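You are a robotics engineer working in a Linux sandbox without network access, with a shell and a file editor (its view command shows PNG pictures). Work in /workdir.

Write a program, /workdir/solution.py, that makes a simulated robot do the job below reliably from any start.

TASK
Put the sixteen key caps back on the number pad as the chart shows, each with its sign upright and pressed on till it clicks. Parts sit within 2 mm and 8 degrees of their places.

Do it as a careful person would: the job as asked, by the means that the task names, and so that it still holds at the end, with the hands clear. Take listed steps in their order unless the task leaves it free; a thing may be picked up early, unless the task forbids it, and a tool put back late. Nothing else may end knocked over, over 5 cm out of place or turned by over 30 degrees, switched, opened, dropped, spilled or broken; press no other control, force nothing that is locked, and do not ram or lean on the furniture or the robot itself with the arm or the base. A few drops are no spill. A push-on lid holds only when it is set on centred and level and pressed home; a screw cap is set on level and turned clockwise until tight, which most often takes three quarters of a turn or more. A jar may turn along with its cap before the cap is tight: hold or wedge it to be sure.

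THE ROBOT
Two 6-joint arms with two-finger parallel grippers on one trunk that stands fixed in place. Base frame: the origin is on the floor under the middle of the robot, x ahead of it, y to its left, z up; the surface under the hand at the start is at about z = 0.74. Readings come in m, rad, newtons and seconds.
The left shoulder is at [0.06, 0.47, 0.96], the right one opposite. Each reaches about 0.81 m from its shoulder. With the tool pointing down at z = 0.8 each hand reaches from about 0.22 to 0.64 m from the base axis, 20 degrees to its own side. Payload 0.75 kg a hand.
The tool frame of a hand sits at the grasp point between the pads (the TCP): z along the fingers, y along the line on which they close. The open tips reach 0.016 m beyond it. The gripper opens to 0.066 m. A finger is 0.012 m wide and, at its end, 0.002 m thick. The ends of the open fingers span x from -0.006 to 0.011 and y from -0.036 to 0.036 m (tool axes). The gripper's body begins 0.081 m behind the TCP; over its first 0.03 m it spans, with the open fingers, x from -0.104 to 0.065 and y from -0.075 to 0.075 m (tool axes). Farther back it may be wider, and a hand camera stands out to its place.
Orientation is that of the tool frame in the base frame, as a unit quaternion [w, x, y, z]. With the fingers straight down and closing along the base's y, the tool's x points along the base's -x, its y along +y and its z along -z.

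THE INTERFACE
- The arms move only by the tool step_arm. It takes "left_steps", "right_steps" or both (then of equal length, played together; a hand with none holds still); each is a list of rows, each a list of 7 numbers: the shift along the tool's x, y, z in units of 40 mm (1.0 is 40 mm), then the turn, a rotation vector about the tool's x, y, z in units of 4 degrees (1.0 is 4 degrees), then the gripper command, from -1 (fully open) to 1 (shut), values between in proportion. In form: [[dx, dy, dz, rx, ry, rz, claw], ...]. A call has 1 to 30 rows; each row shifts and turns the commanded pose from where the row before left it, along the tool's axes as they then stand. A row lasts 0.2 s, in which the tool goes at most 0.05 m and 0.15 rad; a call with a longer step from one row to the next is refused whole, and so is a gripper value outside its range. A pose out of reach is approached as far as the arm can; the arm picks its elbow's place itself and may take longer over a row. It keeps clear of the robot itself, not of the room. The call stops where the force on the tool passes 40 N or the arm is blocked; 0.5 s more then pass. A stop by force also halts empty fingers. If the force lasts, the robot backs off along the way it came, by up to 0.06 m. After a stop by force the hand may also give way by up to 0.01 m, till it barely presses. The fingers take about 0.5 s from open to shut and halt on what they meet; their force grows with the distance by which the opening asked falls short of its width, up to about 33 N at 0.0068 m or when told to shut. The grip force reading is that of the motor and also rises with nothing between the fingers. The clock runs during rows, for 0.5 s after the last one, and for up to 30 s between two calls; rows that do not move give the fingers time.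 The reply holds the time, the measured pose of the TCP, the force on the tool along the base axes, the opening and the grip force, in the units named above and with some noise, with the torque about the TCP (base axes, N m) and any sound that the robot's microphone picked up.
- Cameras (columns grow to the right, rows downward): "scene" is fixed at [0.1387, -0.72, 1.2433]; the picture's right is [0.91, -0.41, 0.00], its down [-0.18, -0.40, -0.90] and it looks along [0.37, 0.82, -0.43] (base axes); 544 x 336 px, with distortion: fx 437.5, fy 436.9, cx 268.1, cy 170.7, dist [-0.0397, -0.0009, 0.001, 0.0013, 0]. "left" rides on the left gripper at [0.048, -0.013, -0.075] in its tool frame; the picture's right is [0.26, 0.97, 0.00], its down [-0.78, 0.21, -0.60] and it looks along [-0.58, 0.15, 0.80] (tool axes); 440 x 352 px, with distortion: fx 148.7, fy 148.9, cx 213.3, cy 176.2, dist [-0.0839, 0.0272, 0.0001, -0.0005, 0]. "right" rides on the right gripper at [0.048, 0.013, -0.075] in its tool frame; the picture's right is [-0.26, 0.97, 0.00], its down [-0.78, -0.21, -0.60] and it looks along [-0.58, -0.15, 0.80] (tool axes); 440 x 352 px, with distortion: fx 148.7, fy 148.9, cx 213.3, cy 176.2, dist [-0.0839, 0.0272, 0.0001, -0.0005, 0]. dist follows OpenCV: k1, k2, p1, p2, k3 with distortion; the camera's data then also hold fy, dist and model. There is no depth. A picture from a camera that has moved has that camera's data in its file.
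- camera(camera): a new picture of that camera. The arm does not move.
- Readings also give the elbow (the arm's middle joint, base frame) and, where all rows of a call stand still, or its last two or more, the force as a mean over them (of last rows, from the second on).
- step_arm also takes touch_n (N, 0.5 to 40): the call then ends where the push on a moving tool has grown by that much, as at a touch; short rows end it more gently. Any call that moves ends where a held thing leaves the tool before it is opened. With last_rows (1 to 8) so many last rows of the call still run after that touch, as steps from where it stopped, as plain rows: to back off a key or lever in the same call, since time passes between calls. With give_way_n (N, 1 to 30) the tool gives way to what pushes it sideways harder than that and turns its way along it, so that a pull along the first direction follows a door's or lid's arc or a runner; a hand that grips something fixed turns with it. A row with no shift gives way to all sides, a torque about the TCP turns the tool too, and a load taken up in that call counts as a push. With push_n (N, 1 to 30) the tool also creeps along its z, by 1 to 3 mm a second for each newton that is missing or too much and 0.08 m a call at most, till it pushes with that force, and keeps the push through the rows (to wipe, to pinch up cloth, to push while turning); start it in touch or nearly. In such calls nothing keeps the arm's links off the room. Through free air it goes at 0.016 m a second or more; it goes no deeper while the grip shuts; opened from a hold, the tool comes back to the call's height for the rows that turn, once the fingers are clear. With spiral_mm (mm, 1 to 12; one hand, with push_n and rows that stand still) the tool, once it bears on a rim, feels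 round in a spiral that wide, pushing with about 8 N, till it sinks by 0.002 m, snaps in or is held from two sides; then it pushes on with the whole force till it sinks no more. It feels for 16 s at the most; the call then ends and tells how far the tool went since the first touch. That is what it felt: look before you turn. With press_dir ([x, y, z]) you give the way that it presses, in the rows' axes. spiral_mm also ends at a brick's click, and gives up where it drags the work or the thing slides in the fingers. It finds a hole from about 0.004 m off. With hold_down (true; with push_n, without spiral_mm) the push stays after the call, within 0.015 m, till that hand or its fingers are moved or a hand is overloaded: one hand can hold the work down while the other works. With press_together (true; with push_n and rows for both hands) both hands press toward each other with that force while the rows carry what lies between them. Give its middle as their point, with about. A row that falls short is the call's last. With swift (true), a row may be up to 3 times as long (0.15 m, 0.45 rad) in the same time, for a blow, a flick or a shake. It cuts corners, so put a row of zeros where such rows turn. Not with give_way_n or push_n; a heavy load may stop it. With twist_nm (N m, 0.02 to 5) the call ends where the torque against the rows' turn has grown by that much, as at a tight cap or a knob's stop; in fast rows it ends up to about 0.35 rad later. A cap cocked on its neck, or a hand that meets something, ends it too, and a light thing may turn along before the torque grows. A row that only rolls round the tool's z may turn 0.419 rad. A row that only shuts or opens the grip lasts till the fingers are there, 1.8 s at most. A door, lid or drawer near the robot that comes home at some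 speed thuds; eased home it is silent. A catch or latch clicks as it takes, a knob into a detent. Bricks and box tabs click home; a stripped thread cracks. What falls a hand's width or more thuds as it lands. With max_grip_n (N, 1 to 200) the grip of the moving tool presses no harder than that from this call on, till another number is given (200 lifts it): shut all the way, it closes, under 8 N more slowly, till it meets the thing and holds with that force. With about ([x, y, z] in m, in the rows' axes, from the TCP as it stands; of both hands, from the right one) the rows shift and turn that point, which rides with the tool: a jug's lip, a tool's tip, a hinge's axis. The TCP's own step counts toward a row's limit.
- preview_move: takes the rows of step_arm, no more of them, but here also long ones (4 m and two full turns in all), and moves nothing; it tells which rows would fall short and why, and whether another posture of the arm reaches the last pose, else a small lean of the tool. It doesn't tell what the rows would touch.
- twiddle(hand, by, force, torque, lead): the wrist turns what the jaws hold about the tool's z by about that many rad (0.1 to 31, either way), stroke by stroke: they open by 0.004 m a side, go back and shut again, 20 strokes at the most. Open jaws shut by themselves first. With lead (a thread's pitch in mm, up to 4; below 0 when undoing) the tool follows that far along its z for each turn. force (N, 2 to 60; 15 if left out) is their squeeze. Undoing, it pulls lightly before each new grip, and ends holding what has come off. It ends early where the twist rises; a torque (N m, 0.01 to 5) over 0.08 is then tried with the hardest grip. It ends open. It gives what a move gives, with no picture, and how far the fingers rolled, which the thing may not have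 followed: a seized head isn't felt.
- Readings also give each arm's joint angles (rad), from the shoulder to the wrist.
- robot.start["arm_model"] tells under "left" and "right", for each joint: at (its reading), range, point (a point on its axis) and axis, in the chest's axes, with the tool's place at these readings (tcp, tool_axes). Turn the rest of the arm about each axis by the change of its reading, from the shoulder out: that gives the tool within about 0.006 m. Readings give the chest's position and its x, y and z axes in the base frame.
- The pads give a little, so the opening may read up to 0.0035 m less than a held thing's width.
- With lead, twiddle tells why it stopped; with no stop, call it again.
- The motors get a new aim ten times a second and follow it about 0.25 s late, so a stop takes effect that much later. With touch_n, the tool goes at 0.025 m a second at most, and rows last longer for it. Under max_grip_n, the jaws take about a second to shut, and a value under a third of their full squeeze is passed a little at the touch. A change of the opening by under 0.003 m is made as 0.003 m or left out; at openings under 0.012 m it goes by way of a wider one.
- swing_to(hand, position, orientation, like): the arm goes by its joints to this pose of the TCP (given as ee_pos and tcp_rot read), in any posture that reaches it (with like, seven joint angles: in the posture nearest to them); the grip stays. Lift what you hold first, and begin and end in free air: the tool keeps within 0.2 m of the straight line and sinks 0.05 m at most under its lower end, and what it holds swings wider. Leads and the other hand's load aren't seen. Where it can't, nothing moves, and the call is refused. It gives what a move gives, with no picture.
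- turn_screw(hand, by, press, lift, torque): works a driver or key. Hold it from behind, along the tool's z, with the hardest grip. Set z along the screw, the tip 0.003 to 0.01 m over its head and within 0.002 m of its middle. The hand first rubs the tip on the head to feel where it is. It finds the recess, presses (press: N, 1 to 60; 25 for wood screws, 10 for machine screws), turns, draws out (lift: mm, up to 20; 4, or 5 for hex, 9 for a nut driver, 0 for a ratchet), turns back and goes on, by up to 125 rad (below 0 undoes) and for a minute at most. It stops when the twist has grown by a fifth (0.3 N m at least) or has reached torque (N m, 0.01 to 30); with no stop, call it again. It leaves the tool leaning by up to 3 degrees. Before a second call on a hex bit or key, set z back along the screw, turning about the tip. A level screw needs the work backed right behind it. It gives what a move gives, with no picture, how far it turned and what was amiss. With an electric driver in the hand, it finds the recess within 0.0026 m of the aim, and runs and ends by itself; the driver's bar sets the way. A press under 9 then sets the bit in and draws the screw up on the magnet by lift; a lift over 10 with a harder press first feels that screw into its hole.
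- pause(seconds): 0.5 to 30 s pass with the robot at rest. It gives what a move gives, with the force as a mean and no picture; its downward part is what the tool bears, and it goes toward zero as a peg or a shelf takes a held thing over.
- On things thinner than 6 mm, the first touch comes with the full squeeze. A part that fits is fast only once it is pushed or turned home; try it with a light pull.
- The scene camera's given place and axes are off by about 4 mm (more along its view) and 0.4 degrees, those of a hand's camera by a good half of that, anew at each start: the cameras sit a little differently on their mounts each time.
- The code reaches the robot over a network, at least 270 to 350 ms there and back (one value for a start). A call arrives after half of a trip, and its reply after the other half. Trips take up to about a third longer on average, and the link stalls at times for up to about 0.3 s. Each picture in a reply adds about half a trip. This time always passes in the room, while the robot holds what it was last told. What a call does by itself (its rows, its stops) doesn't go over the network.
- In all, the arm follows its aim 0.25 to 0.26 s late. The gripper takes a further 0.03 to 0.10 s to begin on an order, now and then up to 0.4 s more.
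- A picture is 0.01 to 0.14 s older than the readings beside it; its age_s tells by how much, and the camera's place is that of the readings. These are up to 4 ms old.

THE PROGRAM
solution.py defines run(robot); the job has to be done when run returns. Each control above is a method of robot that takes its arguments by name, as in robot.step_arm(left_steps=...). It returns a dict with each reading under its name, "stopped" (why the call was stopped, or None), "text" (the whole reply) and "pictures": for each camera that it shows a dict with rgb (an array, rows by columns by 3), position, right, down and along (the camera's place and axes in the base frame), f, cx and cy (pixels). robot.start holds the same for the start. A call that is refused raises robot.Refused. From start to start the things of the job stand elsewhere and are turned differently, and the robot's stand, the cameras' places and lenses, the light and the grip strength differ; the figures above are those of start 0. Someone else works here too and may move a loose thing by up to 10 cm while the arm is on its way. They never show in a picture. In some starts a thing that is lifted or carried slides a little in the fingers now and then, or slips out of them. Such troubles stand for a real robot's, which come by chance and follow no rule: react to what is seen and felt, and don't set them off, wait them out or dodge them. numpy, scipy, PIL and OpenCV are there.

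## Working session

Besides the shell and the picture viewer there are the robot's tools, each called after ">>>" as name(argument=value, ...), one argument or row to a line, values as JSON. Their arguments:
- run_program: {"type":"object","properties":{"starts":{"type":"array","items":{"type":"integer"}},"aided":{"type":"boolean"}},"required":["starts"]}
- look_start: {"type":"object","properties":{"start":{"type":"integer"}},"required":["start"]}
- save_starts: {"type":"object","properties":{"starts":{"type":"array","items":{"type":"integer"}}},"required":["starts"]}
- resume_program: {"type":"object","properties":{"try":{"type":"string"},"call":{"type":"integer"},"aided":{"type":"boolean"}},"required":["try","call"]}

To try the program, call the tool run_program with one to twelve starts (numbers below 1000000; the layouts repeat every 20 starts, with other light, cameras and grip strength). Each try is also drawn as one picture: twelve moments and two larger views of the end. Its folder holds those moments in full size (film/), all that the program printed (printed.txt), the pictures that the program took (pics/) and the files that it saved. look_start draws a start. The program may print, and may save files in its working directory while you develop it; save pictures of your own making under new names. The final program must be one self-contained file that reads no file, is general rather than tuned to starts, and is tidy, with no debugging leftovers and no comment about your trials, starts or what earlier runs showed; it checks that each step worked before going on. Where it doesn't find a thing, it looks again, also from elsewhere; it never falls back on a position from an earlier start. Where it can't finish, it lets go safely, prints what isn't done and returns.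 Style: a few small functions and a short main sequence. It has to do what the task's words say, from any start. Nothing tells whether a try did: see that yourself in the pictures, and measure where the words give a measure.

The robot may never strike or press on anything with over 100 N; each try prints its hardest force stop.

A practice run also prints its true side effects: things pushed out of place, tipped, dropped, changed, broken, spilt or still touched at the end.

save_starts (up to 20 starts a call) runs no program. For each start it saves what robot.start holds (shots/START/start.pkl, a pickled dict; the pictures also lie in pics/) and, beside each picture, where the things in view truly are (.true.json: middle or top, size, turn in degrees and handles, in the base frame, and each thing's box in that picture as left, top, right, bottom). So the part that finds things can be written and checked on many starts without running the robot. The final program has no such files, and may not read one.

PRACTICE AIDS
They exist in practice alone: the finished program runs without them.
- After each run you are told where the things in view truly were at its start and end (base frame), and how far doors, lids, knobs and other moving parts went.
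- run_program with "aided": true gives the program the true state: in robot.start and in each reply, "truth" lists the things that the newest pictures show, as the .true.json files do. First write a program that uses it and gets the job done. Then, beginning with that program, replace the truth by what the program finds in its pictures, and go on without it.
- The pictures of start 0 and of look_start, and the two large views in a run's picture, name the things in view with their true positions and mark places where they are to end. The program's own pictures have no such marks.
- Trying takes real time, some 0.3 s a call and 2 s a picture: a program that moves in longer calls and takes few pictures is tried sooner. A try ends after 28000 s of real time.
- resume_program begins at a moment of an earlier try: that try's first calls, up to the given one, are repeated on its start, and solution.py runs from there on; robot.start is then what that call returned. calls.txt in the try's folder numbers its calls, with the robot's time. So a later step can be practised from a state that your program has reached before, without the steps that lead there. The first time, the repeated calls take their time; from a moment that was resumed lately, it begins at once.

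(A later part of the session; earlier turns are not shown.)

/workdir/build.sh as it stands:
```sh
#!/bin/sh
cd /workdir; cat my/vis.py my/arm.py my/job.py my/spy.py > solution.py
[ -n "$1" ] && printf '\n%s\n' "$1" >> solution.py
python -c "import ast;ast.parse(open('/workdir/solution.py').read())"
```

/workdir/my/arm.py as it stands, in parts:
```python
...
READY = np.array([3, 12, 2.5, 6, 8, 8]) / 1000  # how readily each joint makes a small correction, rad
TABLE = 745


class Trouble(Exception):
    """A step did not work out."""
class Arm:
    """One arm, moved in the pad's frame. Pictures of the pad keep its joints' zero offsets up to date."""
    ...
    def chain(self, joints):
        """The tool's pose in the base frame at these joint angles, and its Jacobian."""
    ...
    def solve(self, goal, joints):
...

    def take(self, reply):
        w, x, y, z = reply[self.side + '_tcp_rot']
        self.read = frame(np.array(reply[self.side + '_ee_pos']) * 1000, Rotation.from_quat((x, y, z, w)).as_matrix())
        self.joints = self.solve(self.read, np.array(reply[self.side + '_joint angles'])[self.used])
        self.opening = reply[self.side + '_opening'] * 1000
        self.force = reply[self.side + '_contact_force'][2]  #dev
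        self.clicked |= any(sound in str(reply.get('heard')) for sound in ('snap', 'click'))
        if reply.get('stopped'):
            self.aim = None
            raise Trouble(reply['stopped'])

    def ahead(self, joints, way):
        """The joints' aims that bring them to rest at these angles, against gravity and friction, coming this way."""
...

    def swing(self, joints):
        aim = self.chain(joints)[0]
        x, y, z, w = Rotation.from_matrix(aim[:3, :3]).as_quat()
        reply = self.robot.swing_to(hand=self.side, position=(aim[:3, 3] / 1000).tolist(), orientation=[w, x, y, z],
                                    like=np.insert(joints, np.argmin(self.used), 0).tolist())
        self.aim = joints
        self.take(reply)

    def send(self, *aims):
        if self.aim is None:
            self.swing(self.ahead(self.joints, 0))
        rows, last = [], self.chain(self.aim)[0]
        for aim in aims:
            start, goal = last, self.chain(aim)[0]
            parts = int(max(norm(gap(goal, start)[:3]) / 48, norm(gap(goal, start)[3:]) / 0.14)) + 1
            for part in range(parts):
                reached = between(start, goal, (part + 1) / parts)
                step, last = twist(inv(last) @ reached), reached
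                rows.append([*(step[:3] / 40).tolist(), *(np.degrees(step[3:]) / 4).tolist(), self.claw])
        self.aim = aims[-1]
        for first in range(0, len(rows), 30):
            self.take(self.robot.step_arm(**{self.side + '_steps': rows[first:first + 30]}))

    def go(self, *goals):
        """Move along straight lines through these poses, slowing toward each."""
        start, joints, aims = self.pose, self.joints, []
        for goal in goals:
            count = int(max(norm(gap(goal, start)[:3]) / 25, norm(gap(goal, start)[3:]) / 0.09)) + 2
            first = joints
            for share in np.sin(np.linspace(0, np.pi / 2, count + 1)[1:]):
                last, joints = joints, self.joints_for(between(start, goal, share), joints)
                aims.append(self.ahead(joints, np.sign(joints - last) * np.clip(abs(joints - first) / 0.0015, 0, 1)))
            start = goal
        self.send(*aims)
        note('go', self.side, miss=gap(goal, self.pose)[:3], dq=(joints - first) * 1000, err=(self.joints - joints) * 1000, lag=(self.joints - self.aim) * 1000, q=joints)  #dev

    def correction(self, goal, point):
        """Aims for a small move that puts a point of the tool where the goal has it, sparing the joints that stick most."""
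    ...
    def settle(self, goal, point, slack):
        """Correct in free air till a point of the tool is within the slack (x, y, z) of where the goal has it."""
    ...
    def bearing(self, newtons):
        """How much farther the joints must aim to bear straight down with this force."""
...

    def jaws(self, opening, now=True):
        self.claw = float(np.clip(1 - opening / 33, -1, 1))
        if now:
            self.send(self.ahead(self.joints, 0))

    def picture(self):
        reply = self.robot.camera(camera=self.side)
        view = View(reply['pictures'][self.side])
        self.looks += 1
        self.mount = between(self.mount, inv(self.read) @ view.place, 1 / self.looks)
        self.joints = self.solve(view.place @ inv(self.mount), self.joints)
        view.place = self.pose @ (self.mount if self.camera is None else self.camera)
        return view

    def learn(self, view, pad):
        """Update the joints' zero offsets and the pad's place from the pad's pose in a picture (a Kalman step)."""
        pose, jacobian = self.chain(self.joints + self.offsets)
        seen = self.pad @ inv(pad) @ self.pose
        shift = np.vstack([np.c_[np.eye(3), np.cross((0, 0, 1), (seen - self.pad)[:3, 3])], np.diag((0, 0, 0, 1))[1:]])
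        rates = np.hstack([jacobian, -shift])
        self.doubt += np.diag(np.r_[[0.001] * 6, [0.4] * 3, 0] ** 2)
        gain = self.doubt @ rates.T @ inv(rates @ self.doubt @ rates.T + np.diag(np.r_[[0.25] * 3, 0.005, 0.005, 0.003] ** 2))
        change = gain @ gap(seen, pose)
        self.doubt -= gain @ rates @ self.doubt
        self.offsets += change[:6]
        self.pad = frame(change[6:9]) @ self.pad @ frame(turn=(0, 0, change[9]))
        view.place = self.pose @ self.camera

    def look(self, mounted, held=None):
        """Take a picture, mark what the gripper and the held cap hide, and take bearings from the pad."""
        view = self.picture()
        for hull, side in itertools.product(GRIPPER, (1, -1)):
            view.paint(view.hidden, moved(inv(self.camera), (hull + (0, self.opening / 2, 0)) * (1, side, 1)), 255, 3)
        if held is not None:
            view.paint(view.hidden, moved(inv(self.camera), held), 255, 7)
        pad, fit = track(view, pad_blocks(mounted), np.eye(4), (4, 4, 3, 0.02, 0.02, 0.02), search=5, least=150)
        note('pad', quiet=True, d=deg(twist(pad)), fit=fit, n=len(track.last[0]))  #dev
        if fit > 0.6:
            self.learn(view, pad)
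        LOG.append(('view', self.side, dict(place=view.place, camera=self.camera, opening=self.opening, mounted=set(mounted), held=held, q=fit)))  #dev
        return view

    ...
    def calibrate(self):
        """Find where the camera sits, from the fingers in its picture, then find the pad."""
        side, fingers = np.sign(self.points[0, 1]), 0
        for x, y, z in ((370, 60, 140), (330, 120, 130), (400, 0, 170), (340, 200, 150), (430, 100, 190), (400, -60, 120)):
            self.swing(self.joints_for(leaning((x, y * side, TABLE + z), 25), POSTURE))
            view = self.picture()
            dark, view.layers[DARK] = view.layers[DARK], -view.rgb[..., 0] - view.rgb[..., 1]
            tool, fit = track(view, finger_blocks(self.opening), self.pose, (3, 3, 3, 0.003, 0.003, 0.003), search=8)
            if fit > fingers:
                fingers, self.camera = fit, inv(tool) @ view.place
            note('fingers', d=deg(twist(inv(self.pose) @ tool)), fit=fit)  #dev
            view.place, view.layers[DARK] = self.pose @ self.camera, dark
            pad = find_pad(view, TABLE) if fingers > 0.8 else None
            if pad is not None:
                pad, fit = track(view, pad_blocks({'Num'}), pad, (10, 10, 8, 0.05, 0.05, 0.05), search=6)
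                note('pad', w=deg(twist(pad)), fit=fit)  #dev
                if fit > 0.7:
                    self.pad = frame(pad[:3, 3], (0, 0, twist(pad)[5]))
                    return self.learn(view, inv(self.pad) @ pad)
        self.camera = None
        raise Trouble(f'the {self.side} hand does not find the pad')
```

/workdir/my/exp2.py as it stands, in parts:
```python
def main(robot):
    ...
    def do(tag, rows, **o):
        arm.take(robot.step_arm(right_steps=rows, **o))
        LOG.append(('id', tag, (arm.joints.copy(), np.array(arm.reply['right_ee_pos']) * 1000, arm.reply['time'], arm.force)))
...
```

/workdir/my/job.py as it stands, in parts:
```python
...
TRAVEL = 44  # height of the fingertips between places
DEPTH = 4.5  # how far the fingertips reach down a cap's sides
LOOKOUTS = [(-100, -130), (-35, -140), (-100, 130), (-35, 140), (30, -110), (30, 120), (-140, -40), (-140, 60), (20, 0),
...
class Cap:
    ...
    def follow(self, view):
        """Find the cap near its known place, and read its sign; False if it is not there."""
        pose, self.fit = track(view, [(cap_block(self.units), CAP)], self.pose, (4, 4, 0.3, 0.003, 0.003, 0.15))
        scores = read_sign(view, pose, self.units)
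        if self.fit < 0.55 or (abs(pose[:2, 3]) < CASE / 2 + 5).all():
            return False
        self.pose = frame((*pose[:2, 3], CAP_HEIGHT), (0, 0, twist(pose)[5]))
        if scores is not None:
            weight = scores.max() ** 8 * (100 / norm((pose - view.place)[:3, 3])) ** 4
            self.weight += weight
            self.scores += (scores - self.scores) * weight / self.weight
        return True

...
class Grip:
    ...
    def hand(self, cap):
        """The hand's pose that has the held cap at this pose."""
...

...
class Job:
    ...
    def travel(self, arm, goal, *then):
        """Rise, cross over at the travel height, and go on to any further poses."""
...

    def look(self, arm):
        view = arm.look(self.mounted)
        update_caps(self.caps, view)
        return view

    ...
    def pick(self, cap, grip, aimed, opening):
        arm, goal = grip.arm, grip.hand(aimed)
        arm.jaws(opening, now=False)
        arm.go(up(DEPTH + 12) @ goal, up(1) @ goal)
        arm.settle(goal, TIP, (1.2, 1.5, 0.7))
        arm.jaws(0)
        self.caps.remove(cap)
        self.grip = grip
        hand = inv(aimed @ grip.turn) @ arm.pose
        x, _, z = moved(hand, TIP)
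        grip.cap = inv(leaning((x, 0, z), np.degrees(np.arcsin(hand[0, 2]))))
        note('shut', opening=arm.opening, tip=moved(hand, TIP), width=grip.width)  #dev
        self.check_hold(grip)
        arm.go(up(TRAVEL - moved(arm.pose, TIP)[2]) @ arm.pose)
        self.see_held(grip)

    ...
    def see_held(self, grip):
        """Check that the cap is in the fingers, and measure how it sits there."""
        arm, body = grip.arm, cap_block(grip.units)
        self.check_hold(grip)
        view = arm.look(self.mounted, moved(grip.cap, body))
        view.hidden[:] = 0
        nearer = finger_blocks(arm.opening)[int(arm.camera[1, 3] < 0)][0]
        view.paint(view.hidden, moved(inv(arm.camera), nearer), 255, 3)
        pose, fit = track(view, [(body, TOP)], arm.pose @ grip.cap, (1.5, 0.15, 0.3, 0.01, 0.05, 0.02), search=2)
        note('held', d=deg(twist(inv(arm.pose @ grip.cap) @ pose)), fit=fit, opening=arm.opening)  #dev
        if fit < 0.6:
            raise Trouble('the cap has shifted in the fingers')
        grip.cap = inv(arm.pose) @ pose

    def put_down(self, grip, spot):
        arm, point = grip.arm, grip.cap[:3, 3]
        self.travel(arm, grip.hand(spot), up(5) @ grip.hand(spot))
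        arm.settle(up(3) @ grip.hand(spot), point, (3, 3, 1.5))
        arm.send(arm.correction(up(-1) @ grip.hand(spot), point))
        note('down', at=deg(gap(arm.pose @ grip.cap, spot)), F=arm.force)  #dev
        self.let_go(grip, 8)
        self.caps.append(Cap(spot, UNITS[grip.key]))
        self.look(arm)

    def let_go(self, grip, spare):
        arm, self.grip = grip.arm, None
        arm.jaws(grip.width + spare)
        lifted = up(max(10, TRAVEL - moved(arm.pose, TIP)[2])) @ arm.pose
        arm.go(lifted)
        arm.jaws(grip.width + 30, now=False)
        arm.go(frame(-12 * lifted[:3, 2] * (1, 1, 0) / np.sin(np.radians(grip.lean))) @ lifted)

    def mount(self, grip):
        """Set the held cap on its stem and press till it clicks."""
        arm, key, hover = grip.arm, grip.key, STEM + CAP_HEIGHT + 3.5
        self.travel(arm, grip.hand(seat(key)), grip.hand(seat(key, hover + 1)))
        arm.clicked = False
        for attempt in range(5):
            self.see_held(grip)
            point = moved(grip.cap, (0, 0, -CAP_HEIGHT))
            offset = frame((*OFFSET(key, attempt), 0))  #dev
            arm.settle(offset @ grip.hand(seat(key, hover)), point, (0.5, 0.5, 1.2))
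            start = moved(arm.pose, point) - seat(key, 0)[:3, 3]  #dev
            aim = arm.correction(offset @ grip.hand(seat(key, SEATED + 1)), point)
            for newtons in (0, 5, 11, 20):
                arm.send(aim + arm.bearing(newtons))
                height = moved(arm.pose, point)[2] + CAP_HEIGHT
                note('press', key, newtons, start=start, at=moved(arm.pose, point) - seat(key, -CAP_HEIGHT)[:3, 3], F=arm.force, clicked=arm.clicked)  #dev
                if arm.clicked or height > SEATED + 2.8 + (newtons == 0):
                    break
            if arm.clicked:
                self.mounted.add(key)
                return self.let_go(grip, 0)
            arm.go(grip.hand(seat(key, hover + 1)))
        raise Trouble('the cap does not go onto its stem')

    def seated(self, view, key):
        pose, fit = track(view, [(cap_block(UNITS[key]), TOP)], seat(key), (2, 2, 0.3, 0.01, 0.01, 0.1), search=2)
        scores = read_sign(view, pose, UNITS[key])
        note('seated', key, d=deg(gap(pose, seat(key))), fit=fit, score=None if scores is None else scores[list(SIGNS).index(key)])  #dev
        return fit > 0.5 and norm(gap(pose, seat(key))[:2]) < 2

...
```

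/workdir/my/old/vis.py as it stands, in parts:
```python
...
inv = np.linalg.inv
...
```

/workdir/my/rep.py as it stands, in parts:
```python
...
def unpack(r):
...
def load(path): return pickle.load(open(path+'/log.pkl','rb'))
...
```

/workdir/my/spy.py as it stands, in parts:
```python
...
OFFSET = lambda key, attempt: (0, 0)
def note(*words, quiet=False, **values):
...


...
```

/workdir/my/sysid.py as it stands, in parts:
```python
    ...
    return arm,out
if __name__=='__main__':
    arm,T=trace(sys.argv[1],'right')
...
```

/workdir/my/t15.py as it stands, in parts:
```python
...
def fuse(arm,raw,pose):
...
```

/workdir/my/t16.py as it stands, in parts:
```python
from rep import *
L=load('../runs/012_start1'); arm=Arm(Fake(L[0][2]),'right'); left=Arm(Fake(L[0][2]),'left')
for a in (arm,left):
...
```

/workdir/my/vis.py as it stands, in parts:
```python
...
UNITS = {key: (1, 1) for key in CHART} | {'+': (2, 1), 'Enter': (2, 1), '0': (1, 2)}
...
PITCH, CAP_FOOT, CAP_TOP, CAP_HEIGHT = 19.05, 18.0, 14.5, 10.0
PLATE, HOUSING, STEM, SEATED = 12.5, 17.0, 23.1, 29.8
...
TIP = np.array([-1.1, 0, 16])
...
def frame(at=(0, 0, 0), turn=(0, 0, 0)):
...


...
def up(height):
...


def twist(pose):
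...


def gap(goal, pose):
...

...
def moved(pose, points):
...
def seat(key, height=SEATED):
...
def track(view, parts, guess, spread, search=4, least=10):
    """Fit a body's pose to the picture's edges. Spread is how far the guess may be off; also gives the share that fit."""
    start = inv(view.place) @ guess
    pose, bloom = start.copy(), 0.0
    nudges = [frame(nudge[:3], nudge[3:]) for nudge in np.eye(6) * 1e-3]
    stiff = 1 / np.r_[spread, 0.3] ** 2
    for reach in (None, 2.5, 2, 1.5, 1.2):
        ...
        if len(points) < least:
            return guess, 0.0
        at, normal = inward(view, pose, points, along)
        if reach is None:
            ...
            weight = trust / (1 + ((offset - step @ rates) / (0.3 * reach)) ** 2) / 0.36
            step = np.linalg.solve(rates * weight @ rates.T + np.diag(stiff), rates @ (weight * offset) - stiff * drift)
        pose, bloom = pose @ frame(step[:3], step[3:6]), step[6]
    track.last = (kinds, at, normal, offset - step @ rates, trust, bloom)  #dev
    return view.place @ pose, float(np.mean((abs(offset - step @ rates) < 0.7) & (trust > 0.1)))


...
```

```bash
cd /workdir/my && python - <<'EOF'
s=open('vis.py').read()
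s=s.replace('''    """Fit a body's pose to the picture's edges. Spread is how far the guess may be off; also gives the share that fit."""''',
'''    """Fit a body's pose to the picture's edges; spread is how far the guess may be off.

    Gives the pose, the share of the edges that fit, and the pose's covariance.
    """''')
s=s.replace("            return guess, 0.0\n","            return guess, 0.0, None\n")
s=s.replace("""            step = np.linalg.solve(rates * weight @ rates.T + np.diag(stiff), rates @ (weight * offset) - stiff * drift)
""","""            doubt = inv(rates * weight @ rates.T + np.diag(stiff))
            step = doubt @ (rates @ (weight * offset) - stiff * drift)
""")
s=s.replace("(trust > 0.1)))\n","(trust > 0.1))), doubt[:6, :6]\n")
open('vis.py','w').write(s)
s=open('job.py').read()
s=s.replace("pose, self.fit = track(","pose, self.fit, _ = track(").replace("pose, fit = track(","pose, fit, _ = track(")
open('job.py','w').write(s)
s=open('arm.py').read()
s=s.replace("tool, fit = track(","tool, fit, _ = track(").replace("pad, fit = track(","pad, fit, doubt = track(")
s=s.replace("self.learn(view, pad)","self.learn(view, pad, doubt)").replace("self.learn(view, inv(self.pad) @ pad)","self.learn(view, inv(self.pad) @ pad, doubt)")
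s=s.replace("search=5, least=150)","search=5, least=60)")
a=s.index("    def learn(self"); b=s.index("    def look(self")
s=s[:a]+'''    def rates(self, point):
        """How a pose of the hand at this point changes with the joints' zero offsets and with the pad's place."""
        pose, jacobian = self.chain(self.joints + self.offsets)
        jacobian[:3] += np.cross(jacobian[3:].T, moved(self.pad, point) - pose[:3, 3]).T
        shift = np.vstack([np.c_[np.eye(3), np.cross((0, 0, 1), point)], np.diag((0, 0, 0, 1))[1:]])
        return np.hstack([np.kron(np.eye(2), self.pad[:3, :3].T) @ jacobian, -shift])

    def update(self, rates, error, doubt):
        """A Kalman step for the joints' zero offsets and the pad's place."""
        self.doubt += np.diag(np.r_[[QJ] * 6, [QP] * 3, QY] ** 2)
        gain = self.doubt @ rates.T @ inv(rates @ self.doubt @ rates.T + doubt)
        change = gain @ error
        self.doubt -= gain @ rates @ self.doubt
        self.offsets += change[:6]
        self.pad = self.pad @ frame(change[6:9], (0, 0, change[9]))

    def learn(self, view, pad, doubt):
        self.update(self.rates(np.zeros(3)), -twist(pad), KD * doubt + np.diag(FLOOR ** 2))
        view.place = self.pose @ self.camera

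'''+s[b:]
s=s.replace("TABLE = 745\n","TABLE = 745\nQJ, QP, QY, KD, FLOOR = 0.001, 0.3, 0.002, 4, np.array([0.15, 0.15, 0.3, 0.004, 0.004, 0.002])\n")
s=s.replace("""        self.joints = self.solve(self.read, np.array(reply[self.side + '_joint angles'])[self.used])
""","""        self.fuse(np.array(reply[self.side + '_joint angles'])[self.used], self.read)
""")
s=s.replace("""        self.joints = self.solve(view.place @ inv(self.mount), self.joints)
""","""        self.fuse(self.joints, view.place @ inv(self.mount))
""")
s=s.replace("""    def take(self, reply):
""","""    def fuse(self, joints, read):
        \"\"\"Sharpen the coarse readings of the joints with the reading of the tool's pose.\"\"\"
        pose, jacobian = self.chain(joints)
        weights = 1 / np.array([0.1, 0.1, 0.1, 0.001, 0.001, 0.001]) ** 2
        self.joints = joints + np.linalg.solve(jacobian.T * weights @ jacobian + np.eye(6) / 0.0008 ** 2, jacobian.T @ (weights * gap(read, pose)))

    def take(self, reply):
""")
open('arm.py','w').write(s)
EOF
cat > kf.py <<'EOF'
from rep import *
import rep
class Replay:
    def __init__(s,L): s.start=unpack(L[0][2]); s.L=L; s.i=1; s.n=0
    def next(s,name):
        while s.L[s.i][0] not in('camera','step_arm','swing_to','pause'): s.i+=1
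        e=s.L[s.i]; s.i+=1; s.n+=1; assert e[0]==name,(e[0],name); return unpack(e[2])
    def swing_to(s,**k): return s.next('swing_to')
    def camera(s,**k): return s.next('camera')
def replay(path,upto,verbose=False):
    L=load(path); R=Replay(L); arms={s:Arm(R,s) for s in('right','left')}; D=[]; out=[]
    def nt(*w,quiet=False,**v):
        if w[0]=='pad' and 'd' in v and v['fit']>.6:
            D.append(v['d'])
            if verbose: print(R.n,v['d'],round(v['fit'],2),v['n'])
    rep.note=nt
    for a in arms.values():
        while L[R.i][0] not in('camera','step_arm','swing_to','pause'): R.i+=1
        if a.side=='left' and L[R.i][1].get('hand')=='right' or 'right_steps' in L[R.i][1]: R.next(L[R.i][0])
        a.calibrate()
    while R.i<len(L) and R.n<upto:
        e=L[R.i]
        if e[0]=='camera':
            info=next(x for x in L[R.i:] if x[0]=='view'); arms[info[1]].look(info[2]['mounted'],info[2]['held'])
        elif e[0] in('step_arm','swing_to','pause'):
            r=R.next(e[0])
            for a in arms.values(): a.take(r)
            if r.get('heard'): out.append(('click',moved(arms['right'].pose,TIP)[2]))
        else:
            R.i+=1
            if e[0]=='note' and e[1][0]=='shut': out.append(('shut',moved(arms['right'].pose,TIP)[2]))
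    return np.array(D),out
if __name__=='__main__':
    D,out=replay('../runs/012_start1',229,True); print(D.std(0))
    for a,b in zip(out,out[1:]):
        if b[0]=='click': print('depth at pick %.2f at click %.2f'%(10-a[1],29.8-b[1]))
EOF
python kf.py
```

```text
Traceback (most recent call last):
  File "/workdir/my/kf.py", line 34, in <module>
    D,out=replay('../runs/012_start1',229,True); print(D.std(0))
          ~~~~~~^^^^^^^^^^^^^^^^^^^^^^^^^^^^^^^
  File "/workdir/my/kf.py", line 20, in replay
    a.calibrate()
    ~~~~~~~~~~~^^
  File "<string>", line 216, in calibrate
  File "<string>", line 161, in picture
  File "/workdir/my/kf.py", line 9, in camera
    def camera(s,**k): return s.next('camera')
                              ~~~~~~^^^^^^^^^^
  File "/workdir/my/kf.py", line 7, in next
    e=s.L[s.i]; s.i+=1; s.n+=1; assert e[0]==name,(e[0],name); return unpack(e[2])
                                       ^^^^^^^^^^
AssertionError: ('swing_to', 'camera')
```

```bash
cd /workdir/my && python - <<'EOF'
s=open('kf.py').read()
s=s.replace("""        if a.side=='left' and L[R.i][1].get('hand')=='right' or 'right_steps' in L[R.i][1]: R.next(L[R.i][0])
""","""        if L[R.i][1].get('hand')!=a.side: R.next(L[R.i][0])
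""")
open('kf.py','w').write(s)
EOF
python kf.py
```

```text
9 [ 0.64  0.27 -0.7  -0.53 -0.01 -0.01] 0.92 459
11 [-0.23 -0.26  0.13 -0.03  0.18  0.1 ] 0.97 379
14 [1.37 0.06 1.49 0.17 0.1  0.29] 0.88 554
16 [-0.45 -0.84  0.15  0.04  0.01  0.05] 0.95 390
18 [ 0.18  0.34 -0.01 -0.3  -0.48 -0.17] 0.87 98
34 [ 0.95 -0.26  0.59  0.57 -0.11 -0.06] 0.95 643
37 [-0.01 -0.35 -0.15 -0.19  0.07 -0.07] 0.99 347
44 [-0.03 -0.03 -0.03 -0.17  0.08 -0.05] 0.96 361
46 [-0.66 -0.11 -0.36  0.36  0.35 -0.12] 0.94 69
57 [ 0.08  0.21  0.24 -0.26  0.23 -0.13] 0.96 68
61 [-0.17  0.01  0.32 -0.06  0.35 -0.01] 0.92 78
72 [ 0.2  -0.09  0.14 -0.28  0.26 -0.01] 0.97 87
81 [-0.51 -0.3  -0.02  0.69 -0.7   0.09] 0.97 509
83 [-0.34  0.22  0.18  0.16 -0.24  0.03] 0.94 704
88 [ 0.01 -0.42 -0.09 -0.04 -0.18 -0.05] 0.95 778
90 [ 0.51  0.26 -0.75  0.23 -0.19  0.12] 0.89 83
105 [-0.19  0.17  0.17  0.46 -0.2  -0.06] 0.96 408
108 [ 0.21 -0.38 -0.88  0.11  0.34 -0.03] 0.9 473
116 [ 0.03 -0.53  0.    0.03  0.29 -0.1 ] 0.92 433
122 [-0.07  0.29  0.16  0.17  0.25 -0.15] 0.91 630
125 [ 0.07  0.62  0.43  0.16 -0.08 -0.05] 0.94 524
132 [ 0.03  0.09  0.07  0.18  0.04 -0.01] 0.93 601
134 [ 0.18 -0.01 -0.85  0.42 -0.52  0.18] 0.94 237
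145 [ 0.29  0.05 -0.76  0.52 -0.64  0.19] 0.95 231
160 [ 0.1  -0.42  0.15  0.33  0.2  -0.06] 0.94 469
162 [ 0.18  0.73 -1.16  0.17  0.36 -0.03] 0.94 465
170 [ 0.18  0.45 -0.04  0.35  0.41  0.1 ] 0.93 468
172 [ 0.15 -0.38  1.11  0.58  0.06  0.24] 0.95 529
183 [-0.11  0.23 -0.07  0.57 -0.04  0.19] 0.95 523
198 [-0.23  0.03  0.14  0.2   0.2   0.2 ] 0.94 631
200 [-0.39  0.53 -0.89  0.25  0.11  0.27] 0.95 365
207 [ 0.15 -0.13 -0.49  0.23 -0.04  0.11] 0.93 386
209 [ 0.05  0.38  0.96  0.31 -0.13 -0.01] 0.9 474
223 [-0.12 -0.03 -0.14  0.64  0.18 -0.06] 0.9 467
[0.39 0.35 0.57 0.29 0.28 0.12]
depth at pick 2.70 at click 3.00
depth at pick 4.79 at click 5.06
depth at pick 3.87 at click 4.19
depth at pick 4.19 at click 4.77
depth at pick 4.72 at click 6.02
```

```bash
cd /workdir/my && python - <<'EOF'
s=open('job.py').read()
s=s.replace("DEPTH = 4.5 ","DEPTH = 3.3 ")
s=s.replace("""        arm.go(up(DEPTH + 12) @ goal, up(1) @ goal)
        arm.settle(goal, TIP, (1.2, 1.5, 0.7))
        arm.jaws(0)
""","""        arm.go(up(DEPTH + 12) @ goal, up(DEPTH - CAP_HEIGHT - 1) @ goal, newtons=4)
        arm.touched(0)
        arm.go(up(3) @ goal)
        arm.settle(goal, TIP, (1.2, 1.5, 0.7))
        before = moved(inv(aimed @ grip.turn) @ arm.pose, TIP)  #dev
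        arm.jaws(0)
""")
s=s.replace("note('shut', opening=arm.opening, tip","note('shut', opening=arm.opening, before=before, tip")
a=s.index("    def let_go(self"); b=s.index("    def seated(self")
s=s[:a]+'''    def let_go(self, grip, spare):
        arm, self.grip = grip.arm, None
        arm.jaws(grip.width + spare)
        lifted = up(max(10, TRAVEL - moved(arm.pose, TIP)[2])) @ arm.pose
        arm.go(lifted)
        arm.jaws(grip.width + 30, now=False)
        arm.go(frame(-12 * lifted[:3, 2] * (1, 1, 0) / np.sin(np.radians(grip.lean))) @ lifted)

    def mount(self, grip):
        """Set the held cap on its stem and press till it clicks."""
        arm, key, hover = grip.arm, grip.key, STEM + CAP_HEIGHT + 3.5
        self.travel(arm, grip.hand(seat(key)), grip.hand(seat(key, hover + 1)))
        arm.clicked = False
        where = lambda: moved(arm.pose, point) - seat(key, -CAP_HEIGHT)[:3, 3]  #dev
        for attempt in range(3):
            self.see_held(grip)
            point = moved(grip.cap, (0, 0, -CAP_HEIGHT))
            offset = frame((*OFFSET(key, attempt), 0))  #dev
            arm.send(arm.correction(offset @ grip.hand(seat(key, SEATED + 2)), point))
            note('land', key, at=where(), F=arm.force)  #dev
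            arm.spiral(*SPIRAL(key))
            note('spiral', key, SPIRAL(key), at=where(), F=arm.force, clicked=arm.clicked)  #dev
            arm.swing(arm.ahead(arm.joints, 0))
            note('eased', key, at=where(), F=arm.force, clicked=arm.clicked)  #dev
            if arm.clicked:
                self.mounted.add(key)
                arm.jaws(grip.width)
                note('opened', key, at=where(), F=arm.force, opening=arm.opening)  #dev
                arm.go(frame((-8 - 9 * UNITS[key][0], 0, 4)) @ arm.pose)
                note('back', key, at=where(), F=arm.force, opening=arm.opening)  #dev
                self.grip = None
                arm.jaws(grip.width + 30, now=False)
                return arm.go(up(TRAVEL - moved(arm.pose, TIP)[2]) @ arm.pose)
            arm.go(grip.hand(seat(key, hover + 1)))
        raise Trouble('the cap does not go onto its stem')

'''+s[b:]
s=s.replace("""        arm.send(arm.correction(up(-1) @ grip.hand(spot), point))
""","""        arm.send(arm.correction(up(-1) @ grip.hand(spot), point) + arm.bearing(2))
""")
open('job.py','w').write(s)
s=open('arm.py').read()
s=s.replace("def go(self, *goals):","def go(self, *goals, newtons=0):")
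s=s.replace("        self.send(*aims)\n","        self.send(*aims, *[aims[-1] + self.bearing(newtons)] * bool(newtons))\n")
s=s.replace("""    def look(self, mounted""","""    def touched(self, height):
        \"\"\"Take bearings from the fingertips resting on a level of this height.\"\"\"
        tip = moved(self.pose, TIP)
        note('touch', tip=tip, F=self.force)  #dev
        self.update(self.rates(tip)[2:3], [height - tip[2]], 0.1 ** 2)

    def spiral(self, width, newtons):
        down = (-self.pose[2, :3]).tolist()
        reply = self.robot.step_arm(**{self.side + '_steps': [[0] * 6 + [self.claw]] * 2}, push_n=newtons, spiral_mm=width, press_dir=down)
        self.aim = None
        note('text', reply['text'][:60], [l for l in reply['text'].splitlines() if not l.startswith(('left', 'right', 'chest', 'time'))])  #dev
        reply['stopped'] = None
        self.take(reply)

    def look(self, mounted""")
s=s.replace("""            self.send(self.ahead(self.joints, 0))

    def picture""","""            self.send(self.ahead(self.joints, 0))

    def picture""")
open('arm.py','w').write(s)
EOF
cd /workdir; python -c "
import pickle;L=pickle.load(open('runs/012_start1/log.pkl','rb'))
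print([e for e in L if e[0]=='step_arm'][3][2]['text'])"
./build.sh "KEYS = ['*', '2', '3', '1']
SPIRAL = lambda key: {'*': (3, 12), '2': (2, 12), '3': (4, 15), '1': (3, 12)}[key]"
```

```text
time: 22.1
left_ee_pos: [0.3668, 0.2647, 0.8911]
left_tcp_rot: [0.017, 0.999, 0.022, 0.036]
left_contact_force: [3.1, -2.5, -0.8]
left_moment: [0.01, -0.03, 0.03]
left_opening: 0.0659
left_grasp_force: 0.1
left_joint angles: [0.597, 0.134, 0.0, 1.997, -0.017, 0.932, -2.492]
left_elbow: [0.1423, 0.414, 1.2488]
right_ee_pos: [0.4829, -0.1916, 0.8074]
right_tcp_rot: [0.009, 0.967, 0.005, 0.256]
right_contact_force: [-3.6, -3.1, 0.8]
right_moment: [0.05, -0.04, 0.02]
right_opening: 0.0601
right_grasp_force: 0.2
right_joint angles: [0.716, 0.553, 0.0, 1.761, -0.712, 0.543, -1.871]
right_elbow: [0.2171, -0.3331, 1.1839]
right joints allow a turn about the tool's z of: [4.887, -1.047]
chest position: [-0.0001, -0.0001, 0.9598]
chest axes: [[1.0, 0.0, 0.0], [0.0, 1.0, 0.0], [0.0, 0.0, 1.0]]
```

>>> run_program(
  starts=[0,1,2],
)

```text
start 0: the program ran to its end; ended at 154 s after 92 calls; force stops 0; side effects: none; picture: runs/013_start0/film.png
truly, at the start (base frame, m): key cap middle [0.582, 0.093, 0.753], turned -94.0 degrees; key cap middle [0.52, -0.192, 0.753], turned -85.0 degrees; key cap middle [0.452, 0.038, 0.753], turned -77.0 degrees; key cap middle [0.455, 0.092, 0.753], turned -85.0 degrees; key cap middle [0.454, -0.247, 0.753], turned -81.0 degrees; key cap middle [0.522, 0.143, 0.753], turned -85.0 degrees; key cap middle [0.521, 0.042, 0.753], turned -93.0 degrees; key cap middle [0.587, -0.191, 0.753], turned -100.0 degrees; key cap middle [0.452, 0.145, 0.753], turned -79.0 degrees; key cap middle [0.517, -0.247, 0.753], turned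 -94.0 degrees; key cap middle [0.457, -0.194, 0.753], turned -86.0 degrees; key cap middle [0.523, -0.142, 0.753], turned -79.0 degrees; key cap middle [0.453, -0.141, 0.753], turned -80.0 degrees; key cap middle [0.518, 0.096, 0.753], turned -90.0 degrees; key cap middle [0.584, 0.043, 0.753], turned -91.0 degrees; key cap middle [0.586, -0.142, 0.753], turned -96.0 degrees
truly, at the end (base frame, m): key cap middle [0.582, 0.093, 0.753], turned -94.0 degrees; key cap middle [0.558, -0.06, 0.773], turned -90.0 degrees; key cap middle [0.453, 0.038, 0.753], turned -77.0 degrees; key cap middle [0.479, 0.111, 0.753], turned -88.0 degrees; key cap middle [0.454, -0.246, 0.753], turned -81.0 degrees; key cap middle [0.522, 0.143, 0.753], turned -85.0 degrees; key cap middle [0.521, 0.042, 0.753], turned -93.0 degrees; key cap middle [0.587, -0.191, 0.753], turned -100.0 degrees; key cap middle [0.452, 0.145, 0.753], turned -79.0 degrees; key cap middle [0.517, -0.247, 0.753], turned -94.0 degrees; key cap middle [0.501, -0.022, 0.773], turned -89.0 degrees; key cap middle [0.501, -0.041, 0.773], turned -90.0 degrees; key cap middle [0.501, -0.06, 0.773], turned -90.0 degrees; key cap middle [0.518, 0.096, 0.753], turned -90.0 degrees; key cap middle [0.584, 0.043, 0.753], turned -91.0 degrees; key cap middle [0.586, -0.142, 0.753], turned -96.0 degrees
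Not done: / - 7 8 9 + 4 5 6 Enter 0 Del
real 243 cpu 15

start 1: the program ran to its end; ended at 155 s after 98 calls; force stops 0; side effects: none; picture: runs/013_start1/film.png
truly, at the start (base frame, m): key cap middle [0.582, 0.093, 0.753], turned -94.0 degrees; key cap middle [0.52, -0.192, 0.753], turned -85.0 degrees; key cap middle [0.452, 0.038, 0.753], turned -77.0 degrees; key cap middle [0.455, 0.092, 0.753], turned -85.0 degrees; key cap middle [0.454, -0.247, 0.753], turned -81.0 degrees; key cap middle [0.522, 0.143, 0.753], turned -85.0 degrees; key cap middle [0.521, 0.042, 0.753], turned -93.0 degrees; key cap middle [0.587, -0.191, 0.753], turned -100.0 degrees; key cap middle [0.452, 0.145, 0.753], turned -79.0 degrees; key cap middle [0.517, -0.247, 0.753], turned -94.0 degrees; key cap middle [0.457, -0.194, 0.753], turned -86.0 degrees; key cap middle [0.523, -0.142, 0.753], turned -79.0 degrees; key cap middle [0.453, -0.141, 0.753], turned -80.0 degrees; key cap middle [0.518, 0.096, 0.753], turned -90.0 degrees; key cap middle [0.584, 0.043, 0.753], turned -91.0 degrees; key cap middle [0.586, -0.142, 0.753], turned -96.0 degrees
truly, at the end (base frame, m): key cap middle [0.582, 0.093, 0.753], turned -94.0 degrees; key cap middle [0.558, -0.06, 0.773], turned -90.0 degrees; key cap middle [0.453, 0.038, 0.753], turned -77.0 degrees; key cap middle [0.455, 0.092, 0.753], turned -85.0 degrees; key cap middle [0.454, -0.247, 0.753], turned -81.0 degrees; key cap middle [0.522, 0.143, 0.753], turned -85.0 degrees; key cap middle [0.521, 0.042, 0.753], turned -93.0 degrees; key cap middle [0.587, -0.191, 0.753], turned -100.0 degrees; key cap middle [0.452, 0.145, 0.753], turned -79.0 degrees; key cap middle [0.517, -0.247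, 0.753], turned -94.0 degrees; key cap middle [0.501, -0.022, 0.773], turned -89.0 degrees; key cap middle [0.501, -0.041, 0.773], turned -89.0 degrees; key cap middle [0.501, -0.06, 0.773], turned -90.0 degrees; key cap middle [0.518, 0.096, 0.753], turned -90.0 degrees; key cap middle [0.584, 0.043, 0.753], turned -91.0 degrees; key cap middle [0.586, -0.142, 0.753], turned -96.0 degrees
Not done: / - 7 8 9 + 4 5 6 Enter 0 Del
real 230 cpu 14

start 2: the program ran to its end; ended at 163 s after 101 calls; force stops 0; side effects: none; picture: runs/013_start2/film.png
truly, at the start (base frame, m): key cap middle [0.582, 0.093, 0.753], turned -94.0 degrees; key cap middle [0.52, -0.192, 0.753], turned -85.0 degrees; key cap middle [0.452, 0.038, 0.753], turned -77.0 degrees; key cap middle [0.455, 0.092, 0.753], turned -85.0 degrees; key cap middle [0.454, -0.247, 0.753], turned -81.0 degrees; key cap middle [0.522, 0.143, 0.753], turned -85.0 degrees; key cap middle [0.521, 0.042, 0.753], turned -93.0 degrees; key cap middle [0.587, -0.191, 0.753], turned -100.0 degrees; key cap middle [0.452, 0.145, 0.753], turned -79.0 degrees; key cap middle [0.517, -0.247, 0.753], turned -94.0 degrees; key cap middle [0.457, -0.194, 0.753], turned -86.0 degrees; key cap middle [0.523, -0.142, 0.753], turned -79.0 degrees; key cap middle [0.453, -0.141, 0.753], turned -80.0 degrees; key cap middle [0.518, 0.096, 0.753], turned -90.0 degrees; key cap middle [0.584, 0.043, 0.753], turned -91.0 degrees; key cap middle [0.586, -0.142, 0.753], turned -96.0 degrees
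truly, at the end (base frame, m): key cap middle [0.582, 0.093, 0.753], turned -94.0 degrees; key cap middle [0.558, -0.06, 0.773], turned -90.0 degrees; key cap middle [0.453, 0.038, 0.753], turned -77.0 degrees; key cap middle [0.455, 0.092, 0.753], turned -85.0 degrees; key cap middle [0.454, -0.246, 0.753], turned -81.0 degrees; key cap middle [0.522, 0.143, 0.753], turned -85.0 degrees; key cap middle [0.521, 0.042, 0.753], turned -93.0 degrees; key cap middle [0.587, -0.191, 0.753], turned -100.0 degrees; key cap middle [0.452, 0.145, 0.753], turned -79.0 degrees; key cap middle [0.517, -0.247, 0.753], turned -94.0 degrees; key cap middle [0.501, -0.022, 0.773], turned -90.0 degrees; key cap middle [0.501, -0.041, 0.773], turned -90.0 degrees; key cap middle [0.501, -0.06, 0.773], turned -90.0 degrees; key cap middle [0.518, 0.096, 0.753], turned -90.0 degrees; key cap middle [0.584, 0.043, 0.753], turned -91.0 degrees; key cap middle [0.586, -0.142, 0.753], turned -96.0 degrees
Not done: / - 7 8 9 + 4 5 6 Enter 0 Del
real 250 cpu 14
```

```bash
cd /workdir && for s in 0 1 2; do echo start $s; grep -v "fingers\|pad w\|survey" runs/013_start$s/notes.txt | cut -c1-260 | head -$([ $s = 0 ] && echo 60 || echo 0);  done; for s in 1 2; do echo start $s; grep "touch\|shut\|land\|spiral \|back" runs/013_start$s/notes.txt | cut -c1-150; done
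```

```text
start 0
[19] cap * d=[ 0.26 -0.02  0.    0.    0.   -0.31] at=[   0.13 -141.7    10.      0.      0.      4.77] fit=0.82 score=0.99 arm=right lean=30
[20] touch tip=[  -0.25 -140.94   -0.29] F=6.9
[28] shut opening=14.2 before=[-0.34 -0.35 -3.79] tip=[-0.54  0.18 -3.87] width=18.0
[30] held d=[ 0.62 -0.09 -0.01 -0.03 -0.3  -0.23] fit=1.0 opening=14.2
[32] held d=[ 0.13 -0.1  -0.01 -0.03 -0.44 -0.  ] fit=0.96 opening=14.2
[33] land * at=[ 0.03  0.16 30.51] F=1.9
[34] REPLY step_arm {'stopped': 'stopped in row 2 (right hand): it sank and bears again, or is held from two sides; the commanded pose is now the measured one', 'the right tool went since the first touch': [0.0, 0.0002, -0.0009], 'heard': 'snap', 'stopped in r
[34] text time: 61.7
left_ee_pos: [0.3768, 0.2698, 0.8934]
left_tcp_ro ['the right tool went since the first touch: [0.0, 0.0002, -0.0009]', 'heard: snap', 'stopped in row 2 (right hand): it sank and bears again, or is held from two sides; the commanded pose is now the measured one']
[34] spiral * (3, 12) at=[ 0.56  0.53 29.36] F=-1.0 clicked=True
[35] eased * at=[-0.14 -0.41 29.26] F=-1.4 clicked=True
[36] opened * at=[-1.12 -1.12 27.93] F=-1.1 opening=18.3
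[37] back * at=[-19.14  -1.27  29.36] F=-2.3 opening=18.3
[39] seated * d=[ 0.02  0.21  0.04  0.02 -0.04 -0.33] fit=0.59 score=[0.98 0.61 0.4  0.89]
[41] cap 2 d=[ 0.55  0.85  0.    0.    0.   -0.19] at=[  2.95 -91.16  10.     0.     0.     9.75] fit=0.82 score=0.98 arm=right lean=30
[42] touch tip=[  2.78 -91.18   0.25] F=7.8
[46] shut opening=14.2 before=[-0.83  0.14 -3.45] tip=[-0.53 -0.36 -3.36] width=18.0
[48] held d=[ 0.92 -0.09 -0.02 -0.03 -0.52 -0.04] fit=0.96 opening=14.2
[50] held d=[-0.03 -0.04  0.01 -0.01 -0.31  0.08] fit=0.73 opening=14.2
[51] land 2 at=[-0.11  0.15 30.85] F=2.1
[52] REPLY step_arm {'stopped': 'stopped in row 2 (right hand): it sank and bears again, or is held from two sides; the commanded pose is now the measured one', 'the right tool went since the first touch': [0.0004, 0.0005, -0.0009], 'heard': 'snap', 'stopped i
[52] text time: 88.3
left_ee_pos: [0.3764, 0.2698, 0.8934]
left_tcp_ro ['the right tool went since the first touch: [0.0004, 0.0005, -0.0009]', 'heard: snap', 'stopped in row 2 (right hand): it sank and bears again, or is held from two sides; the commanded pose is now the measured one']
[52] spiral 2 (2, 12) at=[ 0.98  0.76 28.83] F=2.0 clicked=True
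[53] eased 2 at=[ 0.65  0.51 28.91] F=-0.8 clicked=True
[54] opened 2 at=[ 0.66  0.85 29.02] F=-0.2 opening=18.0
[55] back 2 at=[-17.77   0.9   31.46] F=-3.1 opening=18.0
[57] seated 2 d=[-0.11  1.54  0.03 -0.   -0.03  1.2 ] fit=0.66 score=[0.72 0.05 0.59 0.1 ]
[59] cap 3 d=[-0.3  -0.01  0.    0.    0.    0.52] at=[-66.43 -90.42  10.     0.     0.    10.85] fit=0.84 score=0.98 arm=right lean=30
[60] touch tip=[-66.36 -88.32   0.57] F=8.3
[62] shut opening=13.6 before=[-1.51 -0.19 -2.97] tip=[-0.94 -0.83 -2.01] width=18.0
[64] held d=[ 0.59 -0.08 -0.01 -0.03 -0.34 -0.13] fit=0.88 opening=13.6
[66] held d=[-0.39 -0.01 -0.   -0.    0.13  0.03] fit=0.72 opening=13.6
[67] land 3 at=[-0.07  0.13 31.05] F=1.7
[68] REPLY step_arm {'stopped': 'stopped in row 2 (right hand): it sank and bears again, or is held from two sides; the commanded pose is now the measured one', 'the right tool went since the first touch': [0.0005, 0.0005, -0.0011], 'heard': 'snap', 'stopped i
[68] text time: 111.8
left_ee_pos: [0.3763, 0.27, 0.8935]
left_tcp_rot ['the right tool went since the first touch: [0.0005, 0.0005, -0.0011]', 'heard: snap', 'stopped in row 2 (right hand): it sank and bears again, or is held from two sides; the commanded pose is now the measured one']
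[68] spiral 3 (4, 15) at=[ 0.82  0.71 29.31] F=1.3 clicked=True
[69] eased 3 at=[ 0.61  0.6  29.41] F=-1.3 clicked=True
[70] opened 3 at=[ 1.71 -0.33 29.39] F=-1.1 opening=17.7
[71] back 3 at=[-14.96  -0.07  32.32] F=-1.8 opening=17.7
[73] seated 3 d=[ 0.07 -0.08  0.03  0.01 -0.05  0.98] fit=0.94 score=[0.98 0.17 0.67 0.19]
[75] cap 1 d=[-1.01  0.2   0.    0.    0.   -0.4 ] at=[ -64.01 -143.74   10.      0.      0.      4.13] fit=0.89 score=0.98 arm=right lean=30
[76] touch tip=[ -63.05 -143.79    0.2 ] F=5.6
[80] shut opening=14.2 before=[-1.19 -0.73 -3.68] tip=[-1.73 -0.62 -3.99] width=18.0
[82] held d=[ 0.03 -0.1  -0.03 -0.04 -0.37  0.23] fit=0.93 opening=14.2
[84] held d=[-0.24 -0.   -0.    0.    0.07  0.33] fit=0.67 opening=14.2
[85] land 1 at=[ 0.25  0.92 32.89] F=2.2
[86] REPLY step_arm {'stopped': 'stopped in row 2 (right hand): it sank and bears again, or is held from two sides; the commanded pose is now the measured one', 'the right tool went since the first touch': [-0.0014, -0.0012, -0.0034], 'heard': 'snap', 'stopped
[86] text time: 144.0
left_ee_pos: [0.3764, 0.27, 0.8937]
left_tcp_rot ['the right tool went since the first touch: [-0.0014, -0.0012, -0.0034]', 'heard: snap', 'stopped in row 2 (right hand): it sank and bears again, or is held from two sides; the commanded pose is now the measured one']
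[86] spiral 1 (3, 12) at=[-0.06 -0.14 29.8 ] F=2.3 clicked=True
[87] eased 1 at=[-0.24 -0.28 30.09] F=-1.0 clicked=True
[88] opened 1 at=[ 0.06  1.13 30.88] F=-0.4 opening=18.0
[89] back 1 at=[-17.41   1.58  33.32] F=-2.7 opening=18.0
[91] seated 1 d=[-0.25 -0.17  0.01 -0.01 -0.05  1.01] fit=0.97 score=[ 0.97 -0.1   0.89 -0.1 ]
start 1
start 2
start 1
[20] touch tip=[  -0.48 -142.27   -0.15] F=8.3
[29] shut opening=14.1 before=[-0.85  0.11 -3.87] tip=[-0.7   0.56 -3.59] width=18.0
[34] land * at=[ 0.55  0.29 31.01] F=2.8
[35] REPLY step_arm {'stopped': 'stopped in row 2 (right hand): it sank and bears again, or is held from two sides; the commanded pose is now the meas
left_tcp_ro ['the right tool went since the first touch: [0.0001, 0.0, -0.0009]', 'heard: snap', 'stopped in row 2 (right hand): it sank and bears aga
[35] spiral * (3, 12) at=[ 1.23  0.2  30.23] F=0.1 clicked=True
[38] back * at=[-16.93  -1.16  31.93] F=-1.8 opening=18.1
[43] touch tip=[  3.39 -90.72   0.41] F=4.4
[47] shut opening=14.1 before=[-0.46  0.53 -3.42] tip=[-0.75  0.51 -3.67] width=18.0
[52] land 2 at=[ 0.68  0.35 31.49] F=3.0
[53] REPLY step_arm {'stopped': 'stopped in row 2 (right hand): it sank and bears again, or is held from two sides; the commanded pose is now the meas
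left_tcp_ro ['the right tool went since the first touch: [0.0002, 0.0001, -0.001]', 'heard: snap', 'stopped in row 2 (right hand): it sank and bears a
[53] spiral 2 (2, 12) at=[ 1.16  0.58 30.12] F=3.0 clicked=True
[56] back 2 at=[-18.29   0.29  31.94] F=-2.0 opening=18.1
[61] touch tip=[-68.03 -89.18   0.5 ] F=6.5
[66] shut opening=13.9 before=[-0.64  1.39 -3.5 ] tip=[ 0.77  1.2  -1.75] width=18.0
[71] land 3 at=[ 0.16 -0.45 30.42] F=1.2
[72] REPLY step_arm {'stopped': 'stopped in row 2 (right hand): it sank and bears again, or is held from two sides; the commanded pose is now the meas
left_tcp_r ['the right tool went since the first touch: [0.0007, 0.0004, -0.001]', 'heard: snap', 'stopped in row 2 (right hand): it sank and bears ag
[72] spiral 3 (4, 15) at=[ 1.8   0.32 29.12] F=0.6 clicked=True
[75] back 3 at=[-16.12  -0.28  31.4 ] F=-2.5 opening=17.6
[80] touch tip=[ -62.45 -143.04    0.14] F=6.5
[86] shut opening=13.9 before=[-0.8  -0.29 -2.81] tip=[-1.17 -0.41 -2.92] width=18.0
[91] land 1 at=[ 0.24 -0.29 31.19] F=3.7
[92] REPLY step_arm {'stopped': 'stopped in row 2 (right hand): it sank and bears again, or is held from two sides; the commanded pose is now the meas
left_tcp_r ['the right tool went since the first touch: [0.0001, 0.0001, -0.001]', 'heard: snap', 'stopped in row 2 (right hand): it sank and bears ag
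[92] spiral 1 (3, 12) at=[ 0.69  0.04 30.25] F=2.7 clicked=True
[95] back 1 at=[-19.14   0.47  32.61] F=-2.9 opening=17.8
start 2
[20] touch tip=[   0.24 -140.17   -0.69] F=3.1
[28] shut opening=14.1 before=[-0.71 -0.79 -2.94] tip=[-1.1  -1.25 -3.35] width=18.0
[33] land * at=[ 0.68 -0.42 31.17] F=2.7
[34] REPLY step_arm {'stopped': 'stopped in row 2 (right hand): it sank and bears again, or is held from two sides; the commanded pose is now the meas
left_tcp_ro ['the right tool went since the first touch: [-0.0007, -0.0008, -0.001]', 'heard: snap', 'stopped in row 2 (right hand): it sank and bears
[34] spiral * (3, 12) at=[ 0.63 -0.59 30.06] F=0.3 clicked=True
[37] back * at=[-16.21  -0.89  32.38] F=-2.1 opening=18.1
[42] touch tip=[  3.9  -90.65  -0.02] F=5.7
[52] shut opening=14.1 before=[-1.1  -0.68 -3.  ] tip=[-1.52 -0.35 -2.69] width=18.0
[57] land 2 at=[ 0.82  1.2  32.72] F=2.1
[58] REPLY step_arm {'stopped': 'stopped in row 2 (right hand): it sank and bears again, or is held from two sides; the commanded pose is now the meas
left_tcp_ro ['the right tool went since the first touch: [-0.0011, -0.0008, -0.0036]', 'heard: snap', 'stopped in row 2 (right hand): it sank and bear
[58] spiral 2 (2, 12) at=[ 0.13  0.08 28.97] F=-0.2 clicked=True
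[61] back 2 at=[-17.69  -1.73  30.37] F=-3.0 opening=18.1
[66] touch tip=[-65.44 -89.9    0.33] F=5.2
[71] shut opening=13.9 before=[-0.17  0.61 -3.19] tip=[ 0.71  1.12 -2.19] width=18.0
[76] land 3 at=[ 1.03  0.09 32.76] F=2.7
[77] REPLY step_arm {'stopped': 'stopped in row 2 (right hand): it sank and bears again, or is held from two sides; the commanded pose is now the meas
left_tcp_r ['the right tool went since the first touch: [-0.0006, -0.0005, -0.0035]', 'heard: snap', 'stopped in row 2 (right hand): it sank and bears
[77] spiral 3 (4, 15) at=[ 1.38 -0.06 29.48] F=1.1 clicked=True
[80] back 3 at=[-16.34  -0.6   31.53] F=-2.1 opening=17.9
[85] touch tip=[ -63.22 -139.47    0.28] F=3.7
[89] shut opening=14.3 before=[-0.35 -0.75 -3.27] tip=[-1.44 -0.84 -3.8 ] width=18.0
[94] land 1 at=[ 0.4  -0.27 31.37] F=1.5
[95] REPLY step_arm {'stopped': 'stopped in row 2 (right hand): it sank and bears again, or is held from two sides; the commanded pose is now the meas
left_tcp_r ['the right tool went since the first touch: [0.0, 0.0, -0.0011]', 'heard: snap', 'stopped in row 2 (right hand): it sank and bears again, 
[95] spiral 1 (3, 12) at=[ 1.18  0.55 30.07] F=3.1 clicked=True
[98] back 1 at=[-18.73   1.73  31.37] F=-3.0 opening=18.2
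```

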